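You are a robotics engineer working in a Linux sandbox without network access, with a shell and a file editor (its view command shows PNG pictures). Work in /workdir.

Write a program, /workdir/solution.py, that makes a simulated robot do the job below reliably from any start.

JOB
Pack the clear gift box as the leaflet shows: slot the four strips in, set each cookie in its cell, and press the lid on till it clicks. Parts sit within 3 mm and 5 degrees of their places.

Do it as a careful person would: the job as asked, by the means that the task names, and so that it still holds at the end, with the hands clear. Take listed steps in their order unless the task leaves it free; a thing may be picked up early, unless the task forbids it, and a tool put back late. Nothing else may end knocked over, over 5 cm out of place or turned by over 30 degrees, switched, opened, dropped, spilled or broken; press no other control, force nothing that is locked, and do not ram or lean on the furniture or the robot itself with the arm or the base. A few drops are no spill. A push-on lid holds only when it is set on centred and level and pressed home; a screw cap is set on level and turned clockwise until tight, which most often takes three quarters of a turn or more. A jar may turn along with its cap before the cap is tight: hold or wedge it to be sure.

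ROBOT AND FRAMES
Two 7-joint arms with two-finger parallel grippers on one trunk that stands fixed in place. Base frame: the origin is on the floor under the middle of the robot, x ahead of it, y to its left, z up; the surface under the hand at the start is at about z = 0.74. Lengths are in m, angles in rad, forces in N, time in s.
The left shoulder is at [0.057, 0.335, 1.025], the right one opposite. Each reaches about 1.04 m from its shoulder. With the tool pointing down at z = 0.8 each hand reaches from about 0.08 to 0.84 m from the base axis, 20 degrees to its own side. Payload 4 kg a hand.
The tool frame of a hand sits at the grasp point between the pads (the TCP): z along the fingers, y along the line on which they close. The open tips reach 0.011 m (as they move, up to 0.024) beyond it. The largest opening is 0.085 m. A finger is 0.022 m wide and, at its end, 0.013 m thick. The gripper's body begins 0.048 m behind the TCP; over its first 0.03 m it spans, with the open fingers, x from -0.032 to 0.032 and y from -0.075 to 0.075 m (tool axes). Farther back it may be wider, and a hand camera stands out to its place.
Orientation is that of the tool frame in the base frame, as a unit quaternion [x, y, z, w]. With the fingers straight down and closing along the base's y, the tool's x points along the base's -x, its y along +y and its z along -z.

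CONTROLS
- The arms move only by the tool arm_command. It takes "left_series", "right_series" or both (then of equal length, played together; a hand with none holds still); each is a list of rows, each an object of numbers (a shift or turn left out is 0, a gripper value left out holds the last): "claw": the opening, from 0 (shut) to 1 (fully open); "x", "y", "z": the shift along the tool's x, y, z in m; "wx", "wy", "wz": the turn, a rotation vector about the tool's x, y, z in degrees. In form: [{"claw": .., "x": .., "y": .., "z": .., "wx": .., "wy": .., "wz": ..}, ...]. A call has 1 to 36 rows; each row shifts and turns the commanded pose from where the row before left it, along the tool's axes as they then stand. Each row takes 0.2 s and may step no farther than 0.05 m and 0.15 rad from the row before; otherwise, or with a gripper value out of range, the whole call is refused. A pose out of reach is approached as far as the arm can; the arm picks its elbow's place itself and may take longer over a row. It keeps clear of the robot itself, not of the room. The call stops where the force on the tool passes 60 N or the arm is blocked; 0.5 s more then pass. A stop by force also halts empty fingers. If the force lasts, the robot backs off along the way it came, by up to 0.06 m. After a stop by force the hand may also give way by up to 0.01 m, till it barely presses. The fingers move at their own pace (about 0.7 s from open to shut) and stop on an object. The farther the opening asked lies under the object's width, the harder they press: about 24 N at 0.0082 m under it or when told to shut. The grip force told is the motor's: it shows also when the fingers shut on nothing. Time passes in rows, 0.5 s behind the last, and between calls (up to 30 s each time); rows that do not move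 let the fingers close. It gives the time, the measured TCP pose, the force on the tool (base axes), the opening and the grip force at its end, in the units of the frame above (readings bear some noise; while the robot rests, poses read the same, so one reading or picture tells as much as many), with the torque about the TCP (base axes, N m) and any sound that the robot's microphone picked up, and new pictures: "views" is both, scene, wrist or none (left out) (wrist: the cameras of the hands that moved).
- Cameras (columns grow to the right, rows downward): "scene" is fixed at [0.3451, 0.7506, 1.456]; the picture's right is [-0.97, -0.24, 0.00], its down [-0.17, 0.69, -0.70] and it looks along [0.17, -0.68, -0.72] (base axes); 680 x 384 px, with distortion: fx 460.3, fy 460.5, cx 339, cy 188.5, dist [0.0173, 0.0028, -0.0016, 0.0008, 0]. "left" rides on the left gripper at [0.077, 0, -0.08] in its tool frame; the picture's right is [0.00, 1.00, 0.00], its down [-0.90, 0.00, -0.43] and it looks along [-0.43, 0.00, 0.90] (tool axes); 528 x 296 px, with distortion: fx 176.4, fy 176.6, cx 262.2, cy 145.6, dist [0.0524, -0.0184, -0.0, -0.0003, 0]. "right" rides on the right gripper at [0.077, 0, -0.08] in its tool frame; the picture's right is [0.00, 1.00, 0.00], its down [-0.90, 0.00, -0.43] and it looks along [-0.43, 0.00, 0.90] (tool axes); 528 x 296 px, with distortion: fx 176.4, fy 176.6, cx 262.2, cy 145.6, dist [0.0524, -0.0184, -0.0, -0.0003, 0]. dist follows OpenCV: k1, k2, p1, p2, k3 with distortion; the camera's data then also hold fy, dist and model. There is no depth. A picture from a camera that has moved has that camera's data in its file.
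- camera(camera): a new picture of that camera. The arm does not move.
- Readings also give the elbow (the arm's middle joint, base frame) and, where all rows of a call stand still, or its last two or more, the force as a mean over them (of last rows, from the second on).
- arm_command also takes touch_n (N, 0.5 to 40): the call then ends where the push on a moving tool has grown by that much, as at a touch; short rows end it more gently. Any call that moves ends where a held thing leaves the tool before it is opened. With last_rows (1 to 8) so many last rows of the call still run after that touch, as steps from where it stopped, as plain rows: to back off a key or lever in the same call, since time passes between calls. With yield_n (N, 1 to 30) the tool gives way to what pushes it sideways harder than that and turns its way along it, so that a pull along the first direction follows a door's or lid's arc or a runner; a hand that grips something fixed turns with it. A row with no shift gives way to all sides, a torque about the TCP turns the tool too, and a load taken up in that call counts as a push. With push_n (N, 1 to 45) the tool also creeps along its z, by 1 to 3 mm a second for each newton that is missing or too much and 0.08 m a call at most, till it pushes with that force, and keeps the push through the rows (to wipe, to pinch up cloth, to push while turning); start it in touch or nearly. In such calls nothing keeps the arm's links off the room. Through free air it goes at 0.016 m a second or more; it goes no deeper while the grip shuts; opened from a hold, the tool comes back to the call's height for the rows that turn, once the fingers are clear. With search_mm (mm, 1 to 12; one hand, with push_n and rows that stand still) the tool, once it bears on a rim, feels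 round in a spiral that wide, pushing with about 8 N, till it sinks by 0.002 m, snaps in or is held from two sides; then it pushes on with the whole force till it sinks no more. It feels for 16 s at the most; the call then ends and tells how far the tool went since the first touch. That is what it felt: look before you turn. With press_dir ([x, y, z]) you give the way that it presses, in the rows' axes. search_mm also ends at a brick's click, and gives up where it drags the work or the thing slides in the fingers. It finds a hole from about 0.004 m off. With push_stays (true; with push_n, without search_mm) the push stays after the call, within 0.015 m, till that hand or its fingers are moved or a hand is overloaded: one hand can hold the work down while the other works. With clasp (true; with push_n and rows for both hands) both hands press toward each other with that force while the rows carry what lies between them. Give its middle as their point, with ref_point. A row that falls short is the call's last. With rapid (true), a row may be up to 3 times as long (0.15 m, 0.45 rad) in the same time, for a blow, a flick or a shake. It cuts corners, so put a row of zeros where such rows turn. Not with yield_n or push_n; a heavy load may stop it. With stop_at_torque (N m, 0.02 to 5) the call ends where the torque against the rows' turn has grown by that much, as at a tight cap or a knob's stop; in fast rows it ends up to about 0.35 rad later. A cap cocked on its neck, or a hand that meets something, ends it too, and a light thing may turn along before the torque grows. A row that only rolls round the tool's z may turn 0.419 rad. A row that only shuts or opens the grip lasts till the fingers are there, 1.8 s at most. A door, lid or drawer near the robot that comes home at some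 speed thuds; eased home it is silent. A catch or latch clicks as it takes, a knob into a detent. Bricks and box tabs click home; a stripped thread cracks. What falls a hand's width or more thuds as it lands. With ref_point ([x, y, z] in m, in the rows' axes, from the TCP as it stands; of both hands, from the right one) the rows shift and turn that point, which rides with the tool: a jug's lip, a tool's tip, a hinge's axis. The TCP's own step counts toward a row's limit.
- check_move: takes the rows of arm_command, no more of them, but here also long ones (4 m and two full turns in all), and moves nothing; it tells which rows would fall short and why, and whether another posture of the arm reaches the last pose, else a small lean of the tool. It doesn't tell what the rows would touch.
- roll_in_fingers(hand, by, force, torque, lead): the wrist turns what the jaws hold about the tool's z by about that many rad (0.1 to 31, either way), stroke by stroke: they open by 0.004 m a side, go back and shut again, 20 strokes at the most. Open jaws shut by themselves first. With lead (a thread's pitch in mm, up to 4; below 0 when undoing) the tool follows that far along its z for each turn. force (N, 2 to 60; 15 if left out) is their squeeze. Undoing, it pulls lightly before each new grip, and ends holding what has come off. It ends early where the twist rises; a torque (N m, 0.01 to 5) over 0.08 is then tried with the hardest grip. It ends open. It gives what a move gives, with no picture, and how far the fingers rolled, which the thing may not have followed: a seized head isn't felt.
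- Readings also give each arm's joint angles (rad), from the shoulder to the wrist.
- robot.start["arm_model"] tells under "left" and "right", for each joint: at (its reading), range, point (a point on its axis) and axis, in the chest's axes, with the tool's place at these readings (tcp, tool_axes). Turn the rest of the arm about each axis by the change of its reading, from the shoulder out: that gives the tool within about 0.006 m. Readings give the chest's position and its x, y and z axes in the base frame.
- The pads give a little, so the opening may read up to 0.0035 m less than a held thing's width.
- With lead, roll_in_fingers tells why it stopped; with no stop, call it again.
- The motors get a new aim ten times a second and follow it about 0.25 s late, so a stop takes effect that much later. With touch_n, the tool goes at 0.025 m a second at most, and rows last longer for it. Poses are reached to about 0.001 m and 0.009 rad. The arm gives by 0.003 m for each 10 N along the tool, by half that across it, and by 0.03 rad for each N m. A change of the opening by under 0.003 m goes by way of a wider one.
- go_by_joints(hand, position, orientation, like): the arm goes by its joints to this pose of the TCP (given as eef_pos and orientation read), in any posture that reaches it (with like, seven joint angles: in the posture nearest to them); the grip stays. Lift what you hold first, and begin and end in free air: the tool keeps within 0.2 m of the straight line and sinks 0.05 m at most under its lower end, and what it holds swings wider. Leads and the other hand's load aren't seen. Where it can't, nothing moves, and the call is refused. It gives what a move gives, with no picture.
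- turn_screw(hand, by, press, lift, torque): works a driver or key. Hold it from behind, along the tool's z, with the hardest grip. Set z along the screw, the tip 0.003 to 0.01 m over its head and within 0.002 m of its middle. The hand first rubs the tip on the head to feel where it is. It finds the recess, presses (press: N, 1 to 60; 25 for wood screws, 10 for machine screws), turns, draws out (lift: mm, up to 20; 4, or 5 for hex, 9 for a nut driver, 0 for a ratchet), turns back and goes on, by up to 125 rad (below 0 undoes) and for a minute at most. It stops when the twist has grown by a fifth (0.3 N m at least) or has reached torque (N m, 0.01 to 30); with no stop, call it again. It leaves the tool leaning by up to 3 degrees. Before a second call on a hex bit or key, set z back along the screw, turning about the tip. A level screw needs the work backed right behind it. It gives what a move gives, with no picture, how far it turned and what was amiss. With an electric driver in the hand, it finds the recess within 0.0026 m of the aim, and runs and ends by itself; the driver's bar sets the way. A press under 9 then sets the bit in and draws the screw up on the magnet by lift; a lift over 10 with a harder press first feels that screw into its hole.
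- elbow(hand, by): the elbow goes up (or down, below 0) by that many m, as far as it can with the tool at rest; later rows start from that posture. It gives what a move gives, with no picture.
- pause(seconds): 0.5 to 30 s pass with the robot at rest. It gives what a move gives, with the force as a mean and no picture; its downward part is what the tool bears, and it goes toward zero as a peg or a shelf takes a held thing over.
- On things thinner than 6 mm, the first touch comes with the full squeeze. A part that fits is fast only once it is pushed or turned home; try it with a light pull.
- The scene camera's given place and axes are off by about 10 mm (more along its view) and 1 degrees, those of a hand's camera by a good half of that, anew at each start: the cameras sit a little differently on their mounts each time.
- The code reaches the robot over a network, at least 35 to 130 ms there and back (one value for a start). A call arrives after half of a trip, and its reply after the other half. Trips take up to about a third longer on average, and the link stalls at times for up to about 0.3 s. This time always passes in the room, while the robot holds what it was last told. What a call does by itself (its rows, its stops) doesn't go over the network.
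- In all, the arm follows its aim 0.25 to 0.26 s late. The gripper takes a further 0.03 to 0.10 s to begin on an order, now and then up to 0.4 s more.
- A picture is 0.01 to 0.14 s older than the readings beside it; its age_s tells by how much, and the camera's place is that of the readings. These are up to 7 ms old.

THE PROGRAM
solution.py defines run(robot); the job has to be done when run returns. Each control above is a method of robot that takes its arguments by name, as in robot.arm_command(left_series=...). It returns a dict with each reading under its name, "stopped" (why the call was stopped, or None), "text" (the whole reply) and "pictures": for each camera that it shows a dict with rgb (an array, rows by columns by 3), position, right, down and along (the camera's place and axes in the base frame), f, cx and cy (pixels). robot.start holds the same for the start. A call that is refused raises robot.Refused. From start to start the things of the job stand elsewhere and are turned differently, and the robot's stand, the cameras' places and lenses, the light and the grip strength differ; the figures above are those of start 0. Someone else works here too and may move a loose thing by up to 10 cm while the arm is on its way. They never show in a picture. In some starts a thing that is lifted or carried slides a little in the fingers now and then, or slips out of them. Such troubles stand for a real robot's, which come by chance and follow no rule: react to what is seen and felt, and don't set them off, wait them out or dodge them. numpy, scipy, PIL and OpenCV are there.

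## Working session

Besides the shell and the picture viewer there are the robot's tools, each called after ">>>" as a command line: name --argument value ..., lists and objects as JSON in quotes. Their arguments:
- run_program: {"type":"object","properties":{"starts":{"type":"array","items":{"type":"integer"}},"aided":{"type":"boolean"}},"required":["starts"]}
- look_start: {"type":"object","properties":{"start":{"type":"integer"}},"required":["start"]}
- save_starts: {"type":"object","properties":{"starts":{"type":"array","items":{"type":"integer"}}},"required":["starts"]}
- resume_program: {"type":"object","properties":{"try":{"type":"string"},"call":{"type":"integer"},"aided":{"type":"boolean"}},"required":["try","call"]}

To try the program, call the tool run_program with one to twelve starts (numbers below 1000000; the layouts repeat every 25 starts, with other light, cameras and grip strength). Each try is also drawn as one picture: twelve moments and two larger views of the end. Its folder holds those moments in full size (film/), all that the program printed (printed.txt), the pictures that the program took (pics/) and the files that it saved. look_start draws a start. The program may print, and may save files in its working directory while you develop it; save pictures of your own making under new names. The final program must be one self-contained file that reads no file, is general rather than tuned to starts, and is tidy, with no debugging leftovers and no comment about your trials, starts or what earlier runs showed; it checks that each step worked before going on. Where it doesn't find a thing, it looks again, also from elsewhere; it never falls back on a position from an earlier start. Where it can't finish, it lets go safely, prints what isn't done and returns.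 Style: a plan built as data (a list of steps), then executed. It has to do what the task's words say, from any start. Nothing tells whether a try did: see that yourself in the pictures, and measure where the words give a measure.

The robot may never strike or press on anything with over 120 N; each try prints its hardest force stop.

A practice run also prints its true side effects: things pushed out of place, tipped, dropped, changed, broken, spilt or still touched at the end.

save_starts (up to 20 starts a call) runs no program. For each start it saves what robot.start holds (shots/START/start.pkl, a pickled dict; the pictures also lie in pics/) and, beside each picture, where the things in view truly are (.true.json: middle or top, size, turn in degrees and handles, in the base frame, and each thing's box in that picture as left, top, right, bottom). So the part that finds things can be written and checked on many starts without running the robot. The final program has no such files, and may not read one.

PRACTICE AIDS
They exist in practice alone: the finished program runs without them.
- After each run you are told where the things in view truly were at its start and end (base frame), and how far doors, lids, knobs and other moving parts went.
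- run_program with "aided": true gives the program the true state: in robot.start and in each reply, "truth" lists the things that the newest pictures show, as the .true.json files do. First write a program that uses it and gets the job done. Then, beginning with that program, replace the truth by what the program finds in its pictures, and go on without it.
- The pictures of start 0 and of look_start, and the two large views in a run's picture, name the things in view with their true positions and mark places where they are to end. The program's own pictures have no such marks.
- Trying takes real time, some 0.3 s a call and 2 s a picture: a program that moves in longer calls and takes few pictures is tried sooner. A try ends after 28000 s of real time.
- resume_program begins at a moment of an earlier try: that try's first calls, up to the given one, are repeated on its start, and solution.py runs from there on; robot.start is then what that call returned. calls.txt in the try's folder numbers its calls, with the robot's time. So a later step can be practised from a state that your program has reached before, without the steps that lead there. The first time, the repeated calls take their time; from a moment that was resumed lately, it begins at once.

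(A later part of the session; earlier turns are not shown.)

```bash
cd /workdir/dev; cat src/a_core.py src/b_box.py
```

```text
"""Pack the clear gift box: slot in four strips, set nine cookies, press on the lid.

A pose is [x, y, z, yaw, pitch, roll] in metres and radians.  For a hand, zero angles mean fingers
straight down with the camera behind them (toward -x); positive pitch points the fingers forward.
"""
from dataclasses import dataclass
from itertools import cycle, product
from typing import Callable

import cv2
import numpy as np
from scipy.ndimage import map_coordinates
from scipy.optimize import least_squares
from scipy.spatial.transform import Rotation

MM = 0.001
DEG = np.pi / 180
QUARTER = np.pi / 2
TABLE = 0.74

# The robot.
TOOL_AXES = np.diag([-1.0, 1.0, -1.0])
CAMERA_PLACE = np.array([-77, 0, 80]) * MM
CAMERA_TILT = 25.5 * DEG
CAMERA_AXES = np.array([[0, np.cos(CAMERA_TILT), np.sin(CAMERA_TILT)],
                        [1, 0, 0],
                        [0, np.sin(CAMERA_TILT), -np.cos(CAMERA_TILT)]])
SHOULDER = np.array([0.06, 0.335, 1.025])
ARM_REACH = (0.255, 0.722)
WRIST_TO_TCP = 0.3095
WRIST_TURN = (5 * DEG, 285 * DEG)
POSTURE = [-0.4, 0.55, -0.7, 1.4, 0.35, 1.4, 1.1]
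WIDEST = 85 * MM
TRAVEL = TABLE + 95 * MM
HOVER = TABLE + 66 * MM


class Setback(Exception):
    """A step did not come off and has to be begun afresh."""


# ---------------------------------------------------------------- poses

def pose_of(x=0.0, y=0.0, z=0.0, yaw=0.0, pitch=0.0, roll=0.0):
    return np.array([x, y, z, yaw, pitch, roll], float)


def axes_of(pose):
    return Rotation.from_euler("ZYX", pose[3:6] * [1, -1, 1]).as_matrix()


def nearest_angle(angle, near, period=2 * np.pi):
    return angle + period * np.round((near - angle) / period)


def pose_from(place, axes, near_yaw=0.0):
    yaw, pitch, roll = Rotation.from_matrix(axes).as_euler("ZYX")
    return np.r_[place, nearest_angle(yaw, near_yaw), -pitch, roll]


def carry(pose, points):
    """Points given in a body's frame, in the frame in which its pose is given."""
    return pose[:3] + np.asarray(points) @ axes_of(pose).T


def local(pose, points):
    return (np.asarray(points) - pose[:3]) @ axes_of(pose)


def compose(first, second):
    return pose_from(carry(first, second[:3]), axes_of(first) @ axes_of(second), first[3] + second[3])


def inverse(pose):
    return pose_from(local(pose, np.zeros(3)), axes_of(pose).T, -pose[3])


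def at_height(pose, z):
    return np.r_[pose[:2], z, pose[3:]]


def levelled(pose):
    return pose_of(*pose[:4])


def apart(first, second):
    return float(np.hypot(*(first[:2] - second[:2])))


def block(*spans):
    """The corners of a block from its spans in x, y and z."""
    return np.array(list(product(*spans)), float)


def lathe(*profile):
    """The corners of a round body from its radii and heights in millimetres."""
    turns = np.linspace(0, 2 * np.pi, 36, endpoint=False)
    return np.array([(radius * np.cos(turn), radius * np.sin(turn), z) for radius, z in profile for turn in turns]) * MM


def fingertip(opening):
    """How far the fingertips reach beyond the TCP at an opening."""
    return np.sqrt((57 * MM) ** 2 - (opening / 2 - 6.5 * MM) ** 2) - 32.9 * MM


# ---------------------------------------------------------------- pictures

class View:
    """A picture of a hand's camera, and the geometry that ties it to the room."""

    def __init__(self, picture, tool, opening, mount):
        self.rgb = cv2.GaussianBlur(np.float32(picture["rgb"]), (0, 0), 0.6)
        self.focal = np.array([picture["f"], picture.get("fy", picture["f"])])
        self.middle = np.array([picture["cx"], picture["cy"]])
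        self.distortion = np.array(picture.get("dist", np.zeros(5)))
        self.tool, self.opening = tool, opening
        self.remount(mount)
        self.clear = self.beside_fingers()

    def remount(self, mount):
        """Place the camera; mount is its shift and turn from the nominal seat on the hand."""
        self.mount = mount
        self.eye = carry(self.tool, CAMERA_PLACE + mount[:3])
        self.axes = axes_of(self.tool) @ Rotation.from_rotvec(mount[3:]).as_matrix() @ CAMERA_AXES

    def slopes(self, points):
        seen = (points - self.eye) @ self.axes
        return seen[..., :2] / np.maximum(seen[..., 2:], 1e-3)

    def pixels(self, points):
        x, y = np.moveaxis(np.clip(self.slopes(points), -1.8, 1.8), -1, 0)
        k1, k2, p1, p2, k3 = self.distortion
        r2 = np.minimum(x * x + y * y, 3.3)
        gain = 1 + r2 * (k1 + r2 * (k2 + r2 * k3))
        bent = [x * gain + 2 * p1 * x * y + p2 * (r2 + 2 * x * x),
                y * gain + 2 * p2 * x * y + p1 * (r2 + 2 * y * y)]
        return np.stack(bent, -1) * self.focal + self.middle

    def beside_fingers(self):
        """A mask of the pixels that the hand's own fingers leave free."""
        mask = np.ones(self.rgb.shape[:2], np.float32)
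        inner, tip = self.opening / 2, -fingertip(self.opening)
        parts = [((-12, 12), (0, 14), (0, 40)), ((-14, 14), (1, 19), (36, 62)), ((-13, 13), (10, 33), (45, 62)),
                 ((-18, 18), (1 - 0.4 * inner / MM, 24), (62, 85)), ((-11, 11), (24, 62), (63, 85))]
        for part, side in product(parts, (1, -1)):
            corners = (block(*part) * MM + [0, inner, tip]) * [1, side, 1]
            hull = cv2.convexHull(np.int32(np.round(self.pixels(carry(self.tool, corners)))))
            cv2.fillConvexPoly(mask, hull, 0)
        mask[:2] = mask[-2:] = mask[:, :2] = mask[:, -2:] = 0
        return mask

    def colours(self, pixels):
        """The colours at pixels, and whether each lies in the free part of the picture."""
        where = [pixels[..., 1], pixels[..., 0]]
        rgb = [map_coordinates(self.rgb[..., k], where, order=1, mode="nearest") for k in range(3)]
        return np.stack(rgb, -1), map_coordinates(self.clear, where, order=0) > 0.5

    def chart(self, pose, half, step):
        """The picture laid on the x-y plane of a pose: colours, free mask and the grid's points."""
        ticks = np.arange(-round(half / step), round(half / step) + 1) * step
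        x, y = np.meshgrid(ticks, ticks, indexing="ij")
        points = carry(pose, np.dstack([x, y, 0 * x]))
        pixels = np.float32(self.pixels(points))
        rgb = cv2.remap(self.rgb, pixels, None, cv2.INTER_LINEAR, borderMode=cv2.BORDER_REPLICATE)
        return rgb, cv2.remap(self.clear, pixels, None, cv2.INTER_NEAREST) > 0.5, points


@dataclass
class Shape:
    """A convex thing: its corners, how its edge stands out, and which of its outline is usable."""
    corners: np.ndarray
    contrast: Callable
    usable: Callable = None


def outline(view, shape, pose):
    """Points of the body along its outline in a view, their pixels and outward normals."""
    slopes = view.slopes(carry(pose, shape.corners))
    ring = cv2.convexHull(np.float32(slopes), returnPoints=False).ravel()
    ring = np.r_[ring, ring[0]]
    run = np.r_[0, np.cumsum(np.linalg.norm(np.diff(slopes[ring], axis=0), axis=1))] * view.focal[0]
    stations = np.linspace(0, run[-1], int(np.clip(run[-1] / 2, 24, 400)), endpoint=False) + 0.5
    points, ahead = (np.stack([np.interp(at, run, axis) for axis in shape.corners[ring].T], -1)
                     for at in (stations, stations + 0.1))
    pixels = view.pixels(carry(pose, points))
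    along = view.pixels(carry(pose, ahead)) - pixels
    normals = along[:, ::-1] * [1, -1] / (np.linalg.norm(along, axis=1, keepdims=True) + 1e-12)
    keep = view.colours(pixels)[1]
    if shape.usable:
        keep &= shape.usable(points, local(pose, view.eye))
    return points[keep], pixels[keep], normals[keep]


def find_edges(view, shape, pose, reach):
    """Search up to reach pixels across the expected outline for the thing's edge."""
    points, pixels, normals = outline(view, shape, pose)
    steps = np.arange(-reach - 1, reach + 1.1, 0.25)
    colours, free = view.colours(pixels[:, None] + steps[:, None] * normals[:, None])
    strength = shape.contrast(colours[:, :-8], colours[:, 8:]) * (free[:, :-8] & free[:, 8:])
    steps, best = steps[4:-4], strength.argmax(1)
    peak = strength.max(1, keepdims=True)
    weights = np.maximum(strength - 0.6 * peak, 0) * (abs(steps - steps[best, None]) < 2) + 1e-12
    edges = pixels + (weights @ steps / weights.sum(1))[:, None] * normals
    found = (peak[:, 0] > 1) & (best > 0) & (best < len(steps) - 1)
    return points[found], edges[found], normals[found], len(points)


def fit(views, shapes, guess, spread, reaches=(8, 4, 2.5)):
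    """Fit a pose to the edges of a thing's shapes; gives it and the share of their outline that agrees.

    spread says how far the pose may be from the guess, in the thing's own axes (0: not at all).
    With six more numbers in it, the views' camera mount is fitted as well.
    """
    spread = np.array(spread, float)
    loose, mount, pairs = spread > 0, views[0].mount, list(product(views, shapes))

    def pose_at(scaled):
        change = np.zeros(len(spread))
        change[loose] = scaled * spread[loose]
        if len(change) > 6:
            for view in views:
                view.remount(mount + change[6:])
        return compose(guess, change[:6])

    def misses(scaled):
        pose = pose_at(scaled)
        return np.concatenate([((view.pixels(carry(pose, points)) - edges) * normals).sum(1)
                               for (view, _), (points, edges, normals, _) in zip(pairs, seen)])

    scaled = np.zeros(loose.sum())
    for reach in reaches:
        seen = [find_edges(view, shape, pose_at(scaled), reach) for view, shape in pairs]
        scaled = least_squares(lambda s: np.r_[misses(s), 0.3 * s], scaled, f_scale=0.5,
                               loss="soft_l1" if reach > 4 else "cauchy").x
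    expected = max(sum(item[3] for item in seen), 20)
    return pose_at(scaled), (abs(misses(scaled)) < 1).sum() / expected


# ---------------------------------------------------------------- hands

def row_between(before, after):
    shift = local(before, after[:3]) @ TOOL_AXES
    turn = Rotation.from_matrix(axes_of(before).T @ axes_of(after)).as_rotvec() @ TOOL_AXES
    return dict(zip(("x", "y", "z", "wx", "wy", "wz"), np.r_[shift, turn / DEG].tolist()))


def subdivide(corners, step):
    """The poses along straight lines through some corners, a row apart."""
    poses = [corners[0]]
    for corner in corners[1:]:
        change = corner - poses[-1]
        count = max(np.linalg.norm(change[:3]) / step, np.hypot(change[3], np.hypot(*change[4:])) / 0.131, 1e-9)
        poses += list(np.linspace(poses[-1], corner, int(np.ceil(count)) + 1)[1:])
    return poses


@dataclass
class Load:
    """What a hand carries, its pose in the hand, and the hand's pose for setting it back."""
    name: str
    width: float
    held: np.ndarray
    source: np.ndarray


class Hand:
    """One arm: its readings, its moves and its camera."""

    def __init__(self, robot, name):
        self.robot, self.name = robot, name
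        self.side = 1 if name == "left" else -1
        self.shoulder = SHOULDER * [1, self.side, 1]
        self.mount = np.zeros(6)
        self.level = 0.0
        self.biases = []
        self.load = None
        self.read(robot.start)
        self.aim = self.pose.copy()

    def read(self, reply):
        place = np.array(reply[self.name + "_eef_pos"]) - [0, 0, self.level]
        axes = Rotation.from_quat(reply[self.name + "_orientation"]).as_matrix() @ TOOL_AXES
        self.pose = pose_from(place, axes, self.bearing(place) + self.side * np.mean(WRIST_TURN))
        self.opening = reply[self.name + "_grip_width"]
        self.force = np.array(reply[self.name + "_wrist_force"])  # DEV
        self.stopped = reply["stopped"]
        self.heard = reply.get("heard") or ""

    def bearing(self, place):
        return np.arctan2(*(place[:2] - self.shoulder[:2])[::-1])

    def turn(self, pose):
        """How far the wrist is turned from the end of its range toward the other end."""
        return self.side * (pose[3] - self.bearing(pose))

    def overreach(self, pose):
        """How much too far from the shoulder the wrist is at a pose; below 0, how much too near."""
        distance = np.linalg.norm(carry(pose, [0, 0, WRIST_TO_TCP]) - self.shoulder)
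        return distance - np.clip(distance, *ARM_REACH)

    def reaches(self, pose):
        return not self.overreach(pose) and WRIST_TURN[0] <= self.turn(pose) <= WRIST_TURN[1]

    def leaning(self, pose):
        """A pose with the hand leant over as far as the reach demands, up to ten degrees."""
        away = self.bearing(pose) - pose[3]
        for _ in range(50):
            pose = pose + np.sign(self.overreach(pose)) * 0.2 * DEG * pose_of(pitch=np.cos(away), roll=np.sin(away))
        return pose

    def within_reach(self, pose):
        """A pose shifted level, toward the shoulder or away from it, as far as the reach demands."""
        away = self.bearing(carry(pose, [0, 0, WRIST_TO_TCP]))
        while self.overreach(pose):
            pose = pose - np.sign(self.overreach(pose)) * MM * pose_of(np.cos(away), np.sin(away))
        return pose

    def yaws(self, place, yaw, period):
        """The yaws alike to one, by a period, that the wrist can take at a place; nearest first."""
        alike = nearest_angle(yaw, self.pose[3], period) + period * np.arange(-48, 49)
        turns = self.side * (alike - self.bearing(place))
        alike = alike[(turns >= WRIST_TURN[0]) & (turns <= WRIST_TURN[1])]
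        return sorted(alike, key=lambda angle: abs(angle - self.pose[3]))

    def facing(self, pose):
        """The pose of a thing whose two ends are alike, turned as suits the wrist best."""
        return compose(pose, pose_of(yaw=self.yaws(pose, pose[3], np.pi)[0] - pose[3]))

    def viewpoint(self, spot, height, yaw, pitch=0.0, roll=0.0):
        """The pose with the camera at a height over a spot, or as near to it as the reach allows."""
        pose = pose_of(*spot[:2], TABLE + height, yaw, pitch, roll)
        return self.within_reach(np.r_[carry(pose, -CAMERA_PLACE), pose[3:]])

    def command(self, rows, **options):
        self.read(self.robot.arm_command(**{self.name + "_series": rows}, **options))

    def move(self, *targets, opening=None, step=0.04, **options):
        """Go through poses in straight lines, easing out at the end; True unless the arm was stopped."""
        poses = subdivide([self.aim, *targets], step)
        poses[1:-1] = [self.within_reach(pose) if pose[2] > TRAVEL - 6 * MM else pose for pose in poses[1:-1]]
        poses = subdivide(poses, 1.2 * step)
        last = poses[-1] - poses[-2]
        tail = min(3 * MM / (np.linalg.norm(last[:3]) + 1e-9), 0.5)
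        poses[-1:] = np.linspace(poses[-1] - tail * last, poses[-1], 7)
        rows = [row_between(before, after) for before, after in zip(poses, poses[1:])]
        if opening is not None:
            rows[0]["claw"] = float(opening / WIDEST)
        for first in range(0, len(rows), 36):
            self.command(rows[first:first + 36], **options)
            if self.stopped:
                break
        self.follow(np.array(poses) if "push_n" not in options else self.pose[None])
        return not self.stopped

    def follow(self, path):
        """Keep track of the pose that the arm aims at, from which the next rows will count."""
        if self.stopped and "row's line" in self.stopped:
            path = np.linspace(path[:-1], path[1:], 30).reshape(-1, 6)
            self.aim = path[np.linalg.norm(path[:, :3] - self.pose[:3], axis=1).argmin()]
        elif self.stopped or np.linalg.norm((self.pose - path[-1])[:3]) > 8 * MM:
            self.aim = self.pose.copy()
        else:
            self.aim = path[-1] + (self.pose - path[-1]) * [0.4, 0.4, 0.4, 0.12, 0.12, 0.12]

    def go(self, *targets, **options):
        for way in (targets, targets[-1:]):
            if not self.move(*way, **options):
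                raise Setback(f"the {self.name} arm was stopped: {self.stopped}")
            if np.linalg.norm((self.pose - targets[-1])[:3]) < 4 * MM:
                return
            print("DEV short", np.round((self.pose - targets[-1])[:3] * 1000, 1))
        raise Setback(f"the {self.name} arm fell short")

    def travel(self, target, **options):
        """Go to a pose by way of the height at which the fingers clear everything."""
        stops = [at_height(self.aim, TRAVEL)] if self.aim[2] < TRAVEL - 5 * MM else []
        stops += [at_height(target, TRAVEL)] if target[2] < TRAVEL - 5 * MM else []
        self.go(*map(self.leaning, stops), target, **options)

    def rise(self):
        if self.aim[2] < TRAVEL - 5 * MM:
            self.go(self.leaning(at_height(self.aim, TRAVEL)), step=0.02)

    def lower(self, pose, z, touch, step=1.5 * MM):
        """Go down over a pose to a height, stopping at a touch; gives how far above it the hand ends."""
        if not self.move(at_height(pose, z), step=step, touch_n=touch) and "row's line" not in self.stopped:
            raise Setback(f"the {self.name} arm was stopped: {self.stopped}")
        return self.pose[2] - z

    def grip(self, opening):
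        self.command([{"claw": float(opening / WIDEST)}])

    def holds(self):
        return self.load is not None and abs(self.opening - self.load.width) < min(self.load.width / 2, 5 * MM)

    def check_load(self):
        if not self.holds():
            raise Setback(f"the {self.load.name} is not between the fingers")

    def close_on(self, name, pose, width):
        self.grip(0)
        print("DEV grip", name, f(compose(inverse(self.aim), pose)), self.opening, self.force)
        self.load = Load(name, width, compose(inverse(self.aim), pose), self.aim.copy())
        self.check_load()

    def take(self, name, pose, width, grasp):
        """Come down on a thing at a pose, close the fingers on it and lift it."""
        if self.lower(grasp, grasp[2], touch=3, step=4 * MM) > 5 * MM:
            raise Setback(f"the fingers met something beside the {name}")
        self.close_on(name, pose, width)
        self.rise()

    def drag(self, top, way, opening, turn, **options):
        """Lay the fingertips on a thing's top and slide it along a way, with the hand at a turn to that way."""
        yaw = self.yaws(top, np.arctan2(way[1], way[0]) + turn, np.pi)[0]
        start = pose_of(*top[:2], top[2] + fingertip(opening), yaw)
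        self.travel(self.leaning(at_height(start, max(start[2] + 12 * MM, HOVER))), opening=opening)
        start = self.leaning(start)
        gap = self.lower(start, start[2] - 7 * MM, touch=2, step=MM) - 7 * MM
        print("DEV slide", f(np.r_[way[:2], np.zeros(4)])[:2], round(gap * 1000, 1), self.stopped is not None)
        if self.stopped and gap < 5 * MM:
            pressed = self.aim - pose_of(z=0.8 * MM)
            self.move(pressed, pressed + pose_of(*way[:2]), step=MM, **options)
            print("DEV slid", f(self.pose - pressed), self.force, self.stopped)
        self.go(self.aim + pose_of(z=6 * MM), step=2 * MM)

    def release(self, opening):
        self.load = None
        self.grip(opening)
        self.rise()

    def put_back(self):
        """Set the load down where it was taken from."""
        source = self.load.source
        for _ in range(3):
            self.travel(self.leaning(at_height(source, source[2] + 30 * MM)))
            if self.lower(source, source[2] - 2 * MM, touch=4, step=3 * MM) < 9 * MM:
                break
        self.release(self.opening + 12 * MM)

    def back_off(self):
        """After a setback: get clear, with open fingers unless they still carry their load."""
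        if not self.holds():
            self.release(min(self.opening + 10 * MM, WIDEST))
        self.rise()

    def look(self):
        picture = self.robot.camera(camera=self.name)["pictures"][self.name]
        given = np.array([picture["right"], picture["down"], picture["along"]]).T
        tool = pose_from(self.pose[:3], given @ CAMERA_AXES.T, self.pose[3])
        self.biases.append(picture["position"] - carry(tool, CAMERA_PLACE) - [0, 0, self.level])
        tool[:3] += (self.biases[-1] - np.mean(self.biases, axis=0)) / 2
        return View(picture, tool, self.opening, self.mount)

    def look_down(self, spot, height, opening=WIDEST):
        """A view from straight above a spot, with the least turn of the wrist that gets there."""
        poses = [self.viewpoint(spot, height, yaw, pitch * DEG)
                 for pitch in (-10, -20, -30) for yaw in self.yaws(spot, self.pose[3], 15 * DEG)]
        poses = [pose for pose in poses if self.reaches(pose)]
        self.travel(min(poses, key=lambda pose: round(apart(carry(pose, CAMERA_PLACE), spot), 3)),
                    opening=None if self.load else opening)
        return self.look()

    def take_posture(self):
        pose = pose_of(0.52, self.side * 0.33, 1.0, self.side * QUARTER, -15 * DEG)
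        turned = Rotation.from_matrix(axes_of(pose) @ TOOL_AXES).as_quat()
        self.read(self.robot.go_by_joints(hand=self.name, position=pose[:3].tolist(),
                                          orientation=turned.tolist(), like=POSTURE))
        self.aim = self.pose.copy()

    def park(self):
        pose = pose_of(0.36, self.side * 0.49 + 0.03, 1.0, self.side * QUARTER)
        if apart(self.pose, pose) > 0.02:
            self.travel(pose)


# ---------------------------------------------------------------- the box

FLOOR = TABLE + 4 * MM
FLOOR_HALF = 77.2 * MM
RIM = TABLE + 36 * MM
GROOVE = 26.6 * MM
CELL = 53.3 * MM


def floor_edge(points, eye):
    """The floor's edge shows between the ribs, and only from inside its wall."""
    size = abs(points[:, :2])
    along = size.min(1)
    facing = (np.sign(points[:, :2]) * eye[:2])[np.arange(len(points)), size.argmax(1)]
    return (abs(along - GROOVE) > 13 * MM) & (along < 69 * MM) & (facing < 64 * MM)


def white_on_table(inside, outside):
    return (inside - outside)[..., 0] / 14 * (outside[..., 1] > 0.3 * inside[..., 1]) * (inside[..., 2] > 0.7 * inside[..., 0])


BOX = Shape(block((-FLOOR_HALF, FLOOR_HALF), (-FLOOR_HALF, FLOOR_HALF), (0,)), white_on_table, floor_edge)


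def along_line(chart, offset, step):
    """At each point of a chart, its mean along a line that passes at an offset in x or in y."""
    length, axis = round(0.14 / step), abs(offset[:2]).argmax()
    return cv2.blur(np.roll(chart, -round(offset[axis] / step), axis), (length, 2) if axis == 0 else (2, length))


def spot_box(view, around, near_yaw, strips, half=0.3):
    """The pose at which a square of the floor's size is whiter than all round it, and red at its strips."""
    step, best = 2.5 * MM, (0.0, None)
    margin = round((FLOOR_HALF + 13 * MM) / step)
    for yaw in near_yaw + np.arange(-45, 45, 3) * DEG:
        rgb, free, points = view.chart(pose_of(*around[:2], FLOOR, yaw), half, step)
        white, sides = np.log(rgb.min(2) + 20), []
        for axis, sign in product((0, 1), (1, -1)):
            rise = np.clip(np.roll(white, sign * 8, axis) - white, -0.3, 0.3) * free
            sides.append(along_line(rise, sign * margin * step * np.eye(2)[axis], step))
        score = np.maximum(np.min(sides, 0) + np.mean(sides, 0), 0)
        if strips:
            rgb, free, _ = view.chart(pose_of(*around[:2], FLOOR + 18 * MM, yaw), half, step)
            red = np.clip(redness(rgb), 0, 0.25) * free
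            score += len(strips) * np.min([along_line(red, strip.corners.mean(0), step) for strip in strips], 0)
        score = score[margin:-margin, margin:-margin]
        index = np.unravel_index(score.argmax(), score.shape)
        if score[index] > best[0]:
            best = score[index], pose_of(*points[margin:, margin:][index], yaw)
    if best[1] is None:
        return None
    pose, agreement = fit([view], [BOX, *strips], best[1], [0.01, 0.01, 0.01, 0.1, 0, 0])
    print("DEV spot", round(best[0], 2), round(agreement, 2))
    return at_height(pose, FLOOR) if agreement > 0.6 else None


def in_box(box, places, margin=10 * MM):
    return abs(local(box, places)[..., :2]).max(-1) < FLOOR_HALF + margin


def fit_box(view, guess, strips):
    """The box's pose by its floor, with the strips that are in it as a guide; None if they disagree."""
    fits = [fit([view], [BOX, *strips], guess, [0.01, 0.01, 0, 0.1, 0, 0], reaches) for reaches in ((8, 4, 2.5), (30, 15, 6, 2.5))]
    pose, agreement = max(fits, key=lambda item: item[1])
    pose = fit([view], [BOX], pose, [0.003, 0.003, 0, 0.02, 0, 0], (2.5,))[0]
    print("DEV box", np.round((pose - guess)[:4] * 1000, 1), *[round(item[1], 2) for item in fits], round(agreement, 2))
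    return pose if agreement > 0.7 else None


def calibrate(hand, box):
    """Find how the camera sits on the hand from views of the box's floor; gives the box's true pose."""
    views = []
    for turn, height, pitch, roll in [(20, 0.21, 5, 0), (60, 0.17, -22, 0), (100, 0.17, 0, 22),
                                      (130, 0.25, 5, 0), (160, 0.17, -10, -22), (200, 0.17, 8, 0),
                                      (240, 0.21, -22, 0)]:
        yaw = hand.bearing(box) + hand.side * turn * DEG
        spot = carry(pose_of(*box[:3], yaw), [-0.015 - 0.001 * max(pitch + 22, 0), 0, 0])
        hand.travel(hand.viewpoint(spot, height, yaw, pitch * DEG, roll * DEG))
        views.append(hand.look())
    box, agreement = fit(views, [BOX], box, [0.02, 0.02, 0.002, 0.1, 0, 0] + [0.01] * 3 + [0.015] * 3,
                         reaches=(45, 30, 18, 9, 4, 2.5))
    print("DEV calib", hand.name, (box * 1000).round(1), (views[0].mount * 1000).round(1), round(agreement, 2))
    if agreement < 0.85:
        raise Setback("the views of the box disagree")
    hand.mount = views[0].mount
    hand.level += box[2] - FLOOR
    hand.pose[2] -= box[2] - FLOOR
    hand.aim[2] -= box[2] - FLOOR
    return at_height(box, FLOOR)
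```

```bash
cd /workdir/dev; cat src/c_strips.py src/d_cookies.py src/e_lid.py
```

```text
# ---------------------------------------------------------------- strips

STRIP_HALF = 77 * MM
STRIP_WIDTH = 3 * MM
STRIP_HEIGHT = 24 * MM
RACK_TOP = TABLE + 32 * MM
STRIP_TOP = FLOOR + STRIP_HEIGHT
STRIP_HELD = pose_of(z=-9 * MM)
STRIP_OPENING = 20 * MM


def crimson(rgb):
    return rgb[..., 0] - 2 * rgb[..., 1] + rgb[..., 2]


def redness(rgb):
    return crimson(rgb) / (rgb.sum(-1) + 30)


def red_on_other(inside, outside):
    return (crimson(inside) - crimson(outside)) / 9 * (redness(inside) > 0.08)


def pink_on_other(inside, outside):
    return (crimson(inside) - crimson(outside)) / 4 * (redness(inside) > 0)


def top_edge(points, eye):
    return points[:, 2] > STRIP_HEIGHT - 0.1 * MM


STRIP = Shape(block((-STRIP_HALF, STRIP_HALF), (-1.5 * MM, 1.5 * MM), (-STRIP_HEIGHT, 0)), red_on_other)


def groove(turn, side):
    """Where the middle of a strip's top belongs in the box."""
    return compose(pose_of(yaw=turn), pose_of(0, side * GROOVE, STRIP_HEIGHT))


def slotted(turn, side):
    """A strip as a part of the box; its top edge shows even through the lid."""
    return Shape(carry(groove(turn, side), STRIP.corners), pink_on_other, top_edge)


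def red_bars(view, around, half=0.2):
    """Rough poses of the straight red things of a strip's length that show in a view, even where they cross."""
    rgb, free, _ = view.chart(pose_of(*around[:2], RACK_TOP - STRIP_HEIGHT / 2), half, MM)
    red = cv2.dilate(np.uint8((redness(rgb) > 0.14) & free) * 255, np.ones((3, 3)))
    middle, found, bars = len(red) // 2, [], []
    for yaw in np.arange(0, 180, 1.5):
        turned = cv2.warpAffine(red, cv2.getRotationMatrix2D((middle, middle), -yaw, 1), red.shape, flags=cv2.INTER_NEAREST)
        lines = cv2.erode(cv2.morphologyEx(turned, cv2.MORPH_CLOSE, np.ones((5, 1))), np.ones((101, 1)), borderValue=0)
        _, _, stats, centres = cv2.connectedComponentsWithStats(lines)
        for (_, _, width, length, area), (y, x) in zip(stats[1:], centres[1:]):
            if 15 < length < 95 and width < 45:
                place = carry(pose_of(*around[:2], RACK_TOP, yaw * DEG), [(x - middle) * MM, (y - middle) * MM, 0])
                found.append((area, pose_of(*place, yaw * DEG)))
    for _, bar in sorted(found, key=lambda item: -item[0]):
        if all(apart(bar, known) > 15 * MM or abs(np.sin(bar[3] - known[3])) > 0.35 for known in bars):
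            bars.append(bar)
    return bars


def standing_strips(view, around):
    """The poses of the strips that stand apart from each other in a view from aslant."""
    rgb, free, points = view.chart(pose_of(*around[:2], RACK_TOP - STRIP_HEIGHT / 2), 0.2, MM)
    red = cv2.morphologyEx(np.uint8((redness(rgb) > 0.2) & free), cv2.MORPH_CLOSE, np.ones((7, 7)))
    _, labels, stats, _ = cv2.connectedComponentsWithStats(red)
    strips = []
    for label in np.flatnonzero(stats[:, cv2.CC_STAT_AREA] > 300):
        spots = points[labels == label][:, :2]
        axes = np.linalg.eigh(np.cov(spots.T))[1]
        low, high = np.percentile(spots @ axes, [0.5, 99.5], axis=0)
        width, length = high - low
        if label and 0.13 < length < 0.19 and width < 0.04:
            strips.append(pose_of(*axes @ (low + high) / 2, RACK_TOP, np.arctan2(axes[1, 1], axes[0, 1])))
    return strips


def notches_up(view, strip):
    """Whether a strip, seen aslant, has its two notches in its upper edge; None if that is unclear."""
    gaps = []
    for depth in (3 * MM, STRIP_HEIGHT - 3 * MM):
        face = np.sign(local(strip, view.eye)[1]) * (1.5 * MM if depth > STRIP_HEIGHT / 2 else -1.5 * MM)
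        along = np.arange(-10, 10.1, 0.5) * MM
        points = [[(side * GROOVE + x, face, -depth) for x in along] for side in (1, -1)]
        red = redness(view.colours(view.pixels(carry(strip, points)))[0])
        gaps.append((np.median(red, 1) - red[:, abs(along) < 4 * MM].min(1)).mean())
    return gaps[0] > gaps[1] if abs(gaps[0] - gaps[1]) > 0.05 else None


# ---------------------------------------------------------------- a fallen strip

SLAB = Shape(block((-STRIP_HALF, STRIP_HALF), (-STRIP_HEIGHT / 2, STRIP_HEIGHT / 2), (-1.5 * MM, 1.5 * MM)), red_on_other)
SLAB_OPENING = 30 * MM
SLAB_DEPTH = fingertip(STRIP_HEIGHT) - 3 * MM
SLAB_GRASPS = np.array([0, 12, -12, 30, -30, 55, -55]) * MM
EXCHANGE = pose_of(0.54, 0.1, 0.88, 240 * DEG, 30 * DEG)


def on_edge(slab, side):
    """The pose of a fallen strip with the edge on one side taken as its top."""
    return compose(slab, pose_of(0, side * STRIP_HEIGHT / 2, roll=-side * QUARTER))


def upright(slab):
    return abs(slab[5]) > 70 * DEG


def is_slotted(bar, box, strips):
    return any(abs(local(levelled(bar), carry(box, strip.corners))[:, 1]).max() < 8 * MM for strip in strips)


def fallen_strip(views, box, strips):
    """The pose of the face of a strip under the cameras that is neither slotted nor in the rack; None if there is none."""
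    def overhead(pose, radius):
        return min(apart(pose, view.eye) for view in views) < radius

    starts = [pose_of(z=-depth, roll=roll * DEG) for depth in (0, 24 * MM) for roll in (-45, 0, 45, 90)]
    bars, best = [], (None, 0.6)
    for view in views:
        bars += [bar for bar in red_bars(view, view.eye) if apart(bar, view.eye) < 0.14 and overhead(bar, 0.08)
                 and not is_slotted(bar, box, strips) and all(apart(bar, known) > 8 * MM for known in bars)]
    for bar in bars:
        fits = [fit(views, [SLAB], bar + start, [0.01, 0.01, 0.01, 0.1, 0.1, 0.5], (10, 5, 2.5)) for start in starts]
        slab, agreement = max(fits, key=lambda item: item[1])
        slab[5] = nearest_angle(slab[5], 0, np.pi)
        print("DEV bar", f(slab), round(agreement, 2))
        racked = upright(slab) and abs(slab[2] + STRIP_HEIGHT / 2 - RACK_TOP) < 5 * MM and not in_box(box, slab[:3])
        if agreement > best[1] and overhead(slab, 0.06) and not racked and not is_slotted(slab, box, strips):
            best = slab, agreement
    return best[0]


def crowding(view, slab, box, strips):
    """For each grasp along a fallen strip, what share of the room for a finger is taken on its right and left."""
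    face = pose_of(*slab[:5])
    rgb, _, points = view.chart(face, 70 * MM, 2 * MM)
    (x, y, _), z, spots = local(face, points).transpose(2, 0, 1), points[..., 2], local(box, points)
    flare = 5 * MM + 0.2 * (RIM - z)
    near = in_box(box, points, 2 * MM + flare)
    taken = near & ~in_box(box, points, 2 * MM - flare) & (z < RIM - MM)
    taken |= ~near & (z < STRIP_TOP) & (redness(rgb) > np.where(z < TABLE + 12 * MM, -0.03, 0.18))
    for strip in strips:
        taken |= (abs(spots - strip.corners.mean(0) + [0, 0, 3 * MM]) < np.ptp(strip.corners, axis=0) / 2 + 2 * MM).all(-1)
    return np.array([[taken[(abs(x - along) < 13 * MM) & (abs(y - side * 23 * MM) < 7.5 * MM)].mean()
                      for side in (-1, 1)] for along in SLAB_GRASPS])


# ---------------------------------------------------------------- cookies

COOKIE_WIDTH = 35 * MM
COOKIE_WAIST = 12.5 * MM
COOKIE_HEIGHT = 26 * MM
COOKIE_FOOT = TABLE + 2 * MM
COOKIE_OPENING = 50 * MM
COOKIE_BOUND = 0.36
SLIDE_OPENING = 12 * MM
PINCH_PITCHES = np.arange(0, -41, -4) * DEG


def yellowness(rgb):
    return ((rgb[..., 0] + rgb[..., 1]) / 2 - rgb[..., 2]) / (rgb.sum(-1) + 30)


def yellow_on_other(inside, outside):
    return (yellowness(inside) - yellowness(outside)) / 0.025


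def dark_on_light(inside, outside):
    return (outside - inside)[..., 1] / 8 * (inside[..., 1] < 0.75 * outside[..., 1])


def light_on_dark(inside, outside):
    return (inside - outside).mean(-1) / 6


def dome(radius, widest=13):
    return lathe((radius, widest), (radius - 0.6, widest + 3), (radius / 2 + 4.5, 21), (7.3, 25), (3, 26))


COOKIES = {"white": Shape(dome(14.7), light_on_dark),
           "yellow": Shape(dome(16.4, 15.5), yellow_on_other),
           "brown": Shape(dome(17.2), dark_on_light)}


def ring(radius, z, count=24):
    turns = np.linspace(0, 2 * np.pi, count, endpoint=False)
    return np.c_[radius * np.cos(turns), radius * np.sin(turns), np.full(count, z)]


def kind_of(view, pose):
    """Which cookie stands at a pose, by the colour of its dome and the mark on its top."""
    flank, free = view.colours(view.pixels(carry(pose, ring(10 * MM, 22 * MM))))
    top = view.colours(view.pixels(carry(pose, np.vstack([ring(r * MM, COOKIE_HEIGHT) for r in (0.5, 2, 3.5)]))))[0]
    flank, light = np.median(flank, axis=0), np.median(view.rgb[..., 1])
    mark = top[:, 1] / (flank[1] + 1)
    if free.mean() < 0.8:
        return None
    if yellowness(flank) > 0.19 and redness(flank) < 0.05 and mark.min() < 0.95:
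        return "yellow"
    if flank[1] < 0.5 * light and mark.max() > 2:
        return "brown"
    if yellowness(flank) < 0.07 and abs(redness(flank)) < 0.04 and flank[1] > 0.8 * light and mark.min() > 0.85:
        return "white"
    return None


def round_things(view, half):
    """Poses near the point under a camera at which something of a cookie's size stands out."""
    step = 2 * MM
    rgb, free, points = view.chart(pose_of(*view.eye[:2], TABLE + 17 * MM), half, step)
    shade = cv2.GaussianBlur(np.log(rgb + 25), (0, 0), 1)
    steps = []
    for way in ring(1, 0, 16)[:, :2]:
        inner, edge, outer = (np.roll(shade, np.int32(np.round(-way * radius * MM / step)), (0, 1)) for radius in (11, 17, 23))
        steps.append(np.maximum(np.linalg.norm(inner - outer, axis=2), np.linalg.norm(inner - edge, axis=2)))
    score = cv2.GaussianBlur(np.sort(steps, axis=0)[1:7].mean(0), (0, 0), 1.5) * free
    peaks = (score == cv2.dilate(score, np.ones((13, 13)))) & (score > 0.06)
    peaks &= np.linalg.norm((points - view.eye)[..., :2], axis=2) < half - 24 * MM
    return [pose_of(*point[:2], COOKIE_FOOT) for point in points[peaks]]


def fit_cookie(view, kind, guess):
    """The pose of a cookie of a kind near a guess, and how well it agrees with the view."""
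    shape = COOKIES[kind]
    _, pixels, normals = outline(view, shape, guess)
    shifts = block(np.arange(-10.5, 11, 1.5), np.arange(-10.5, 11, 1.5), (0,)) * MM
    pixels = pixels + (view.pixels(guess[:3] + shifts) - view.pixels(guess[:3]))[:, None]
    contrast = shape.contrast(view.colours(pixels - normals)[0], view.colours(pixels + normals)[0])
    scores = np.clip(contrast, -1, 3).sum(1) / max(len(normals), 20)
    if scores.max() < 0.6:
        return guess, 0.0
    pose, agreement = fit([view], [shape], guess + pose_of(*shifts[scores.argmax()]), [0.004, 0.004, 0, 0, 0, 0], (3, 2.5))
    return pose, agreement * (kind_of(view, pose) == kind)


def spot_cookies(view, kind, box, half):
    """The cookies of a kind that a view shows outside the box: their poses, and how sure each is."""
    fits = [fit_cookie(view, kind, guess) for guess in round_things(view, half) if not in_box(box, guess[:3])]
    return [(pose, agreement) for pose, agreement in fits if agreement > 0.65 and pose[1] < COOKIE_BOUND]


def pinch_point(pitch):
    """Where a cookie's waist lies in the hand: close to the tips, and to their lower corner."""
    return np.array([-9 * MM * np.sin(pitch), 0, 3 * MM - fingertip(COOKIE_WIDTH)])


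def pinch_pose(place, yaw, pitch, held=None):
    """The hand's pose that brings a cookie's waist to a place."""
    pose = pose_of(*place[:3], yaw, pitch)
    return np.r_[carry(pose, -(pinch_point(pitch) if held is None else held)), pose[3:]]


def pinch_yaws(hand, place, pitch):
    """The yaws with which a hand at a pitch reaches a cookie on the table, and gets there."""
    def reached(yaw):
        return all(hand.reaches(pinch_pose([*place[:2], TABLE + z], yaw, pitch)) for z in (COOKIE_WAIST, 70 * MM))
    return list(filter(reached, hand.yaws(place, 0.0, 7.5 * DEG)))


def least_pitch(hand, *places):
    """The smallest pitch with which a hand has a choice of yaws at all of some places."""
    return next((pitch for pitch in PINCH_PITCHES if all(len(pinch_yaws(hand, place, pitch)) > 4 for place in places)), -np.inf)


def clutter(view, cookie, yaw):
    """How many edges there are where the open fingers would come down beside a cookie."""
    rgb, free, _ = view.chart(pose_of(*cookie[:2], TABLE + 10 * MM, yaw), 44 * MM, 2 * MM)
    shade = np.log(rgb + 25)
    edges = np.hypot(*(np.linalg.norm(np.gradient(shade, axis=axis), axis=2) for axis in (0, 1))) * free
    return np.clip(edges[14:31, np.r_[:11, 34:45]] - 0.04, 0, 0.15).mean()


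def release_pose(box, seat, yaw, pitch, held):
    """The lowest pose over a cell in which the opening fingers stay clear of strips and walls."""
    pose = pinch_pose(seat, yaw, pitch, held)
    tip = -fingertip(COOKIE_WIDTH)
    fingers = carry(pose, block((-11 * MM, 11 * MM), (-35 * MM, 35 * MM), (tip, tip + 10 * MM)))
    inside = abs(local(box, fingers)[:, :2]).max() < FLOOR_HALF - MM
    return at_height(pose, pose[2] + (STRIP_TOP if inside else RIM) + 2 * MM - fingers[:, 2].min())


# ---------------------------------------------------------------- the lid

LID_HALF = 84.5 * MM
LID_TOP = TABLE + 12 * MM
LID_HOME = RIM + 3 * MM
LID_HELD = pose_of(z=-29 * MM)
KNOB_WIDTH = 27 * MM


def grey_on_table(inside, outside):
    return (crimson(inside) - crimson(outside)) / 5 * (redness(inside) < 0.06) * (yellowness(outside) < 0.08)


def lid_edge(points, eye):
    return abs(points[:, :2]).min(1) < LID_HALF - 6 * MM


LID = Shape(block((-LID_HALF, LID_HALF), (-LID_HALF, LID_HALF), (-1.5 * MM, 0)), grey_on_table, lid_edge)
KNOB = Shape(lathe((19, 0), (19, 1.5), (13.5, 27.5), (11.5, 29.5)), yellow_on_other)


def turn_lid(view, pose):
    """The lid's pose with the yaw at which its rim stands out best round the knob, and how well."""
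    along = np.linspace(-70, 70, 15) * MM
    yaws = np.arange(-45, 45, 1.5) * DEG
    sides = [[carry(pose_of(yaw=yaw + side * QUARTER), np.c_[np.full(15, LID_HALF + across), along, np.zeros(15)])
              for across in (-5 * MM, 5 * MM)] for yaw, side in product(yaws, range(4))]
    colours, free = view.colours(view.pixels(carry(pose, np.array(sides))))
    steps = np.clip(grey_on_table(colours[:, 0], colours[:, 1]), -2, 2) / 2 * free.all(1)
    scores = steps.reshape(len(yaws), -1).mean(1)
    best = (np.roll(scores, 1) + scores + np.roll(scores, -1)).argmax()
    return compose(pose, pose_of(yaw=yaws[best])), scores[best]


def spot_lid(view, around, box, half=0.25):
    """The pose of the lid on the table, found by its golden knob; None if it is not in view."""
    rgb, free, points = view.chart(pose_of(*around[:2], LID_TOP + 12 * MM), half, 2 * MM)
    gold = (yellowness(rgb) > 0.17) & free & ~in_box(box, points)
    count, labels, stats, _ = cv2.connectedComponentsWithStats(cv2.morphologyEx(np.uint8(gold), cv2.MORPH_CLOSE, np.ones((3, 3))))
    lids = []
    for label in range(1, count):
        if 120 < stats[label, cv2.CC_STAT_AREA] < 700:
            guess = pose_of(*points[labels == label].mean(0)[:2], LID_TOP)
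            lids.append(turn_lid(view, fit([view], [KNOB], guess, [0.005, 0.005, 0, 0, 0, 0], (5, 2.5))[0]))
    lid, score = max(lids, key=lambda item: item[1], default=(None, 0))
    return lid if score > 0.5 else None
```

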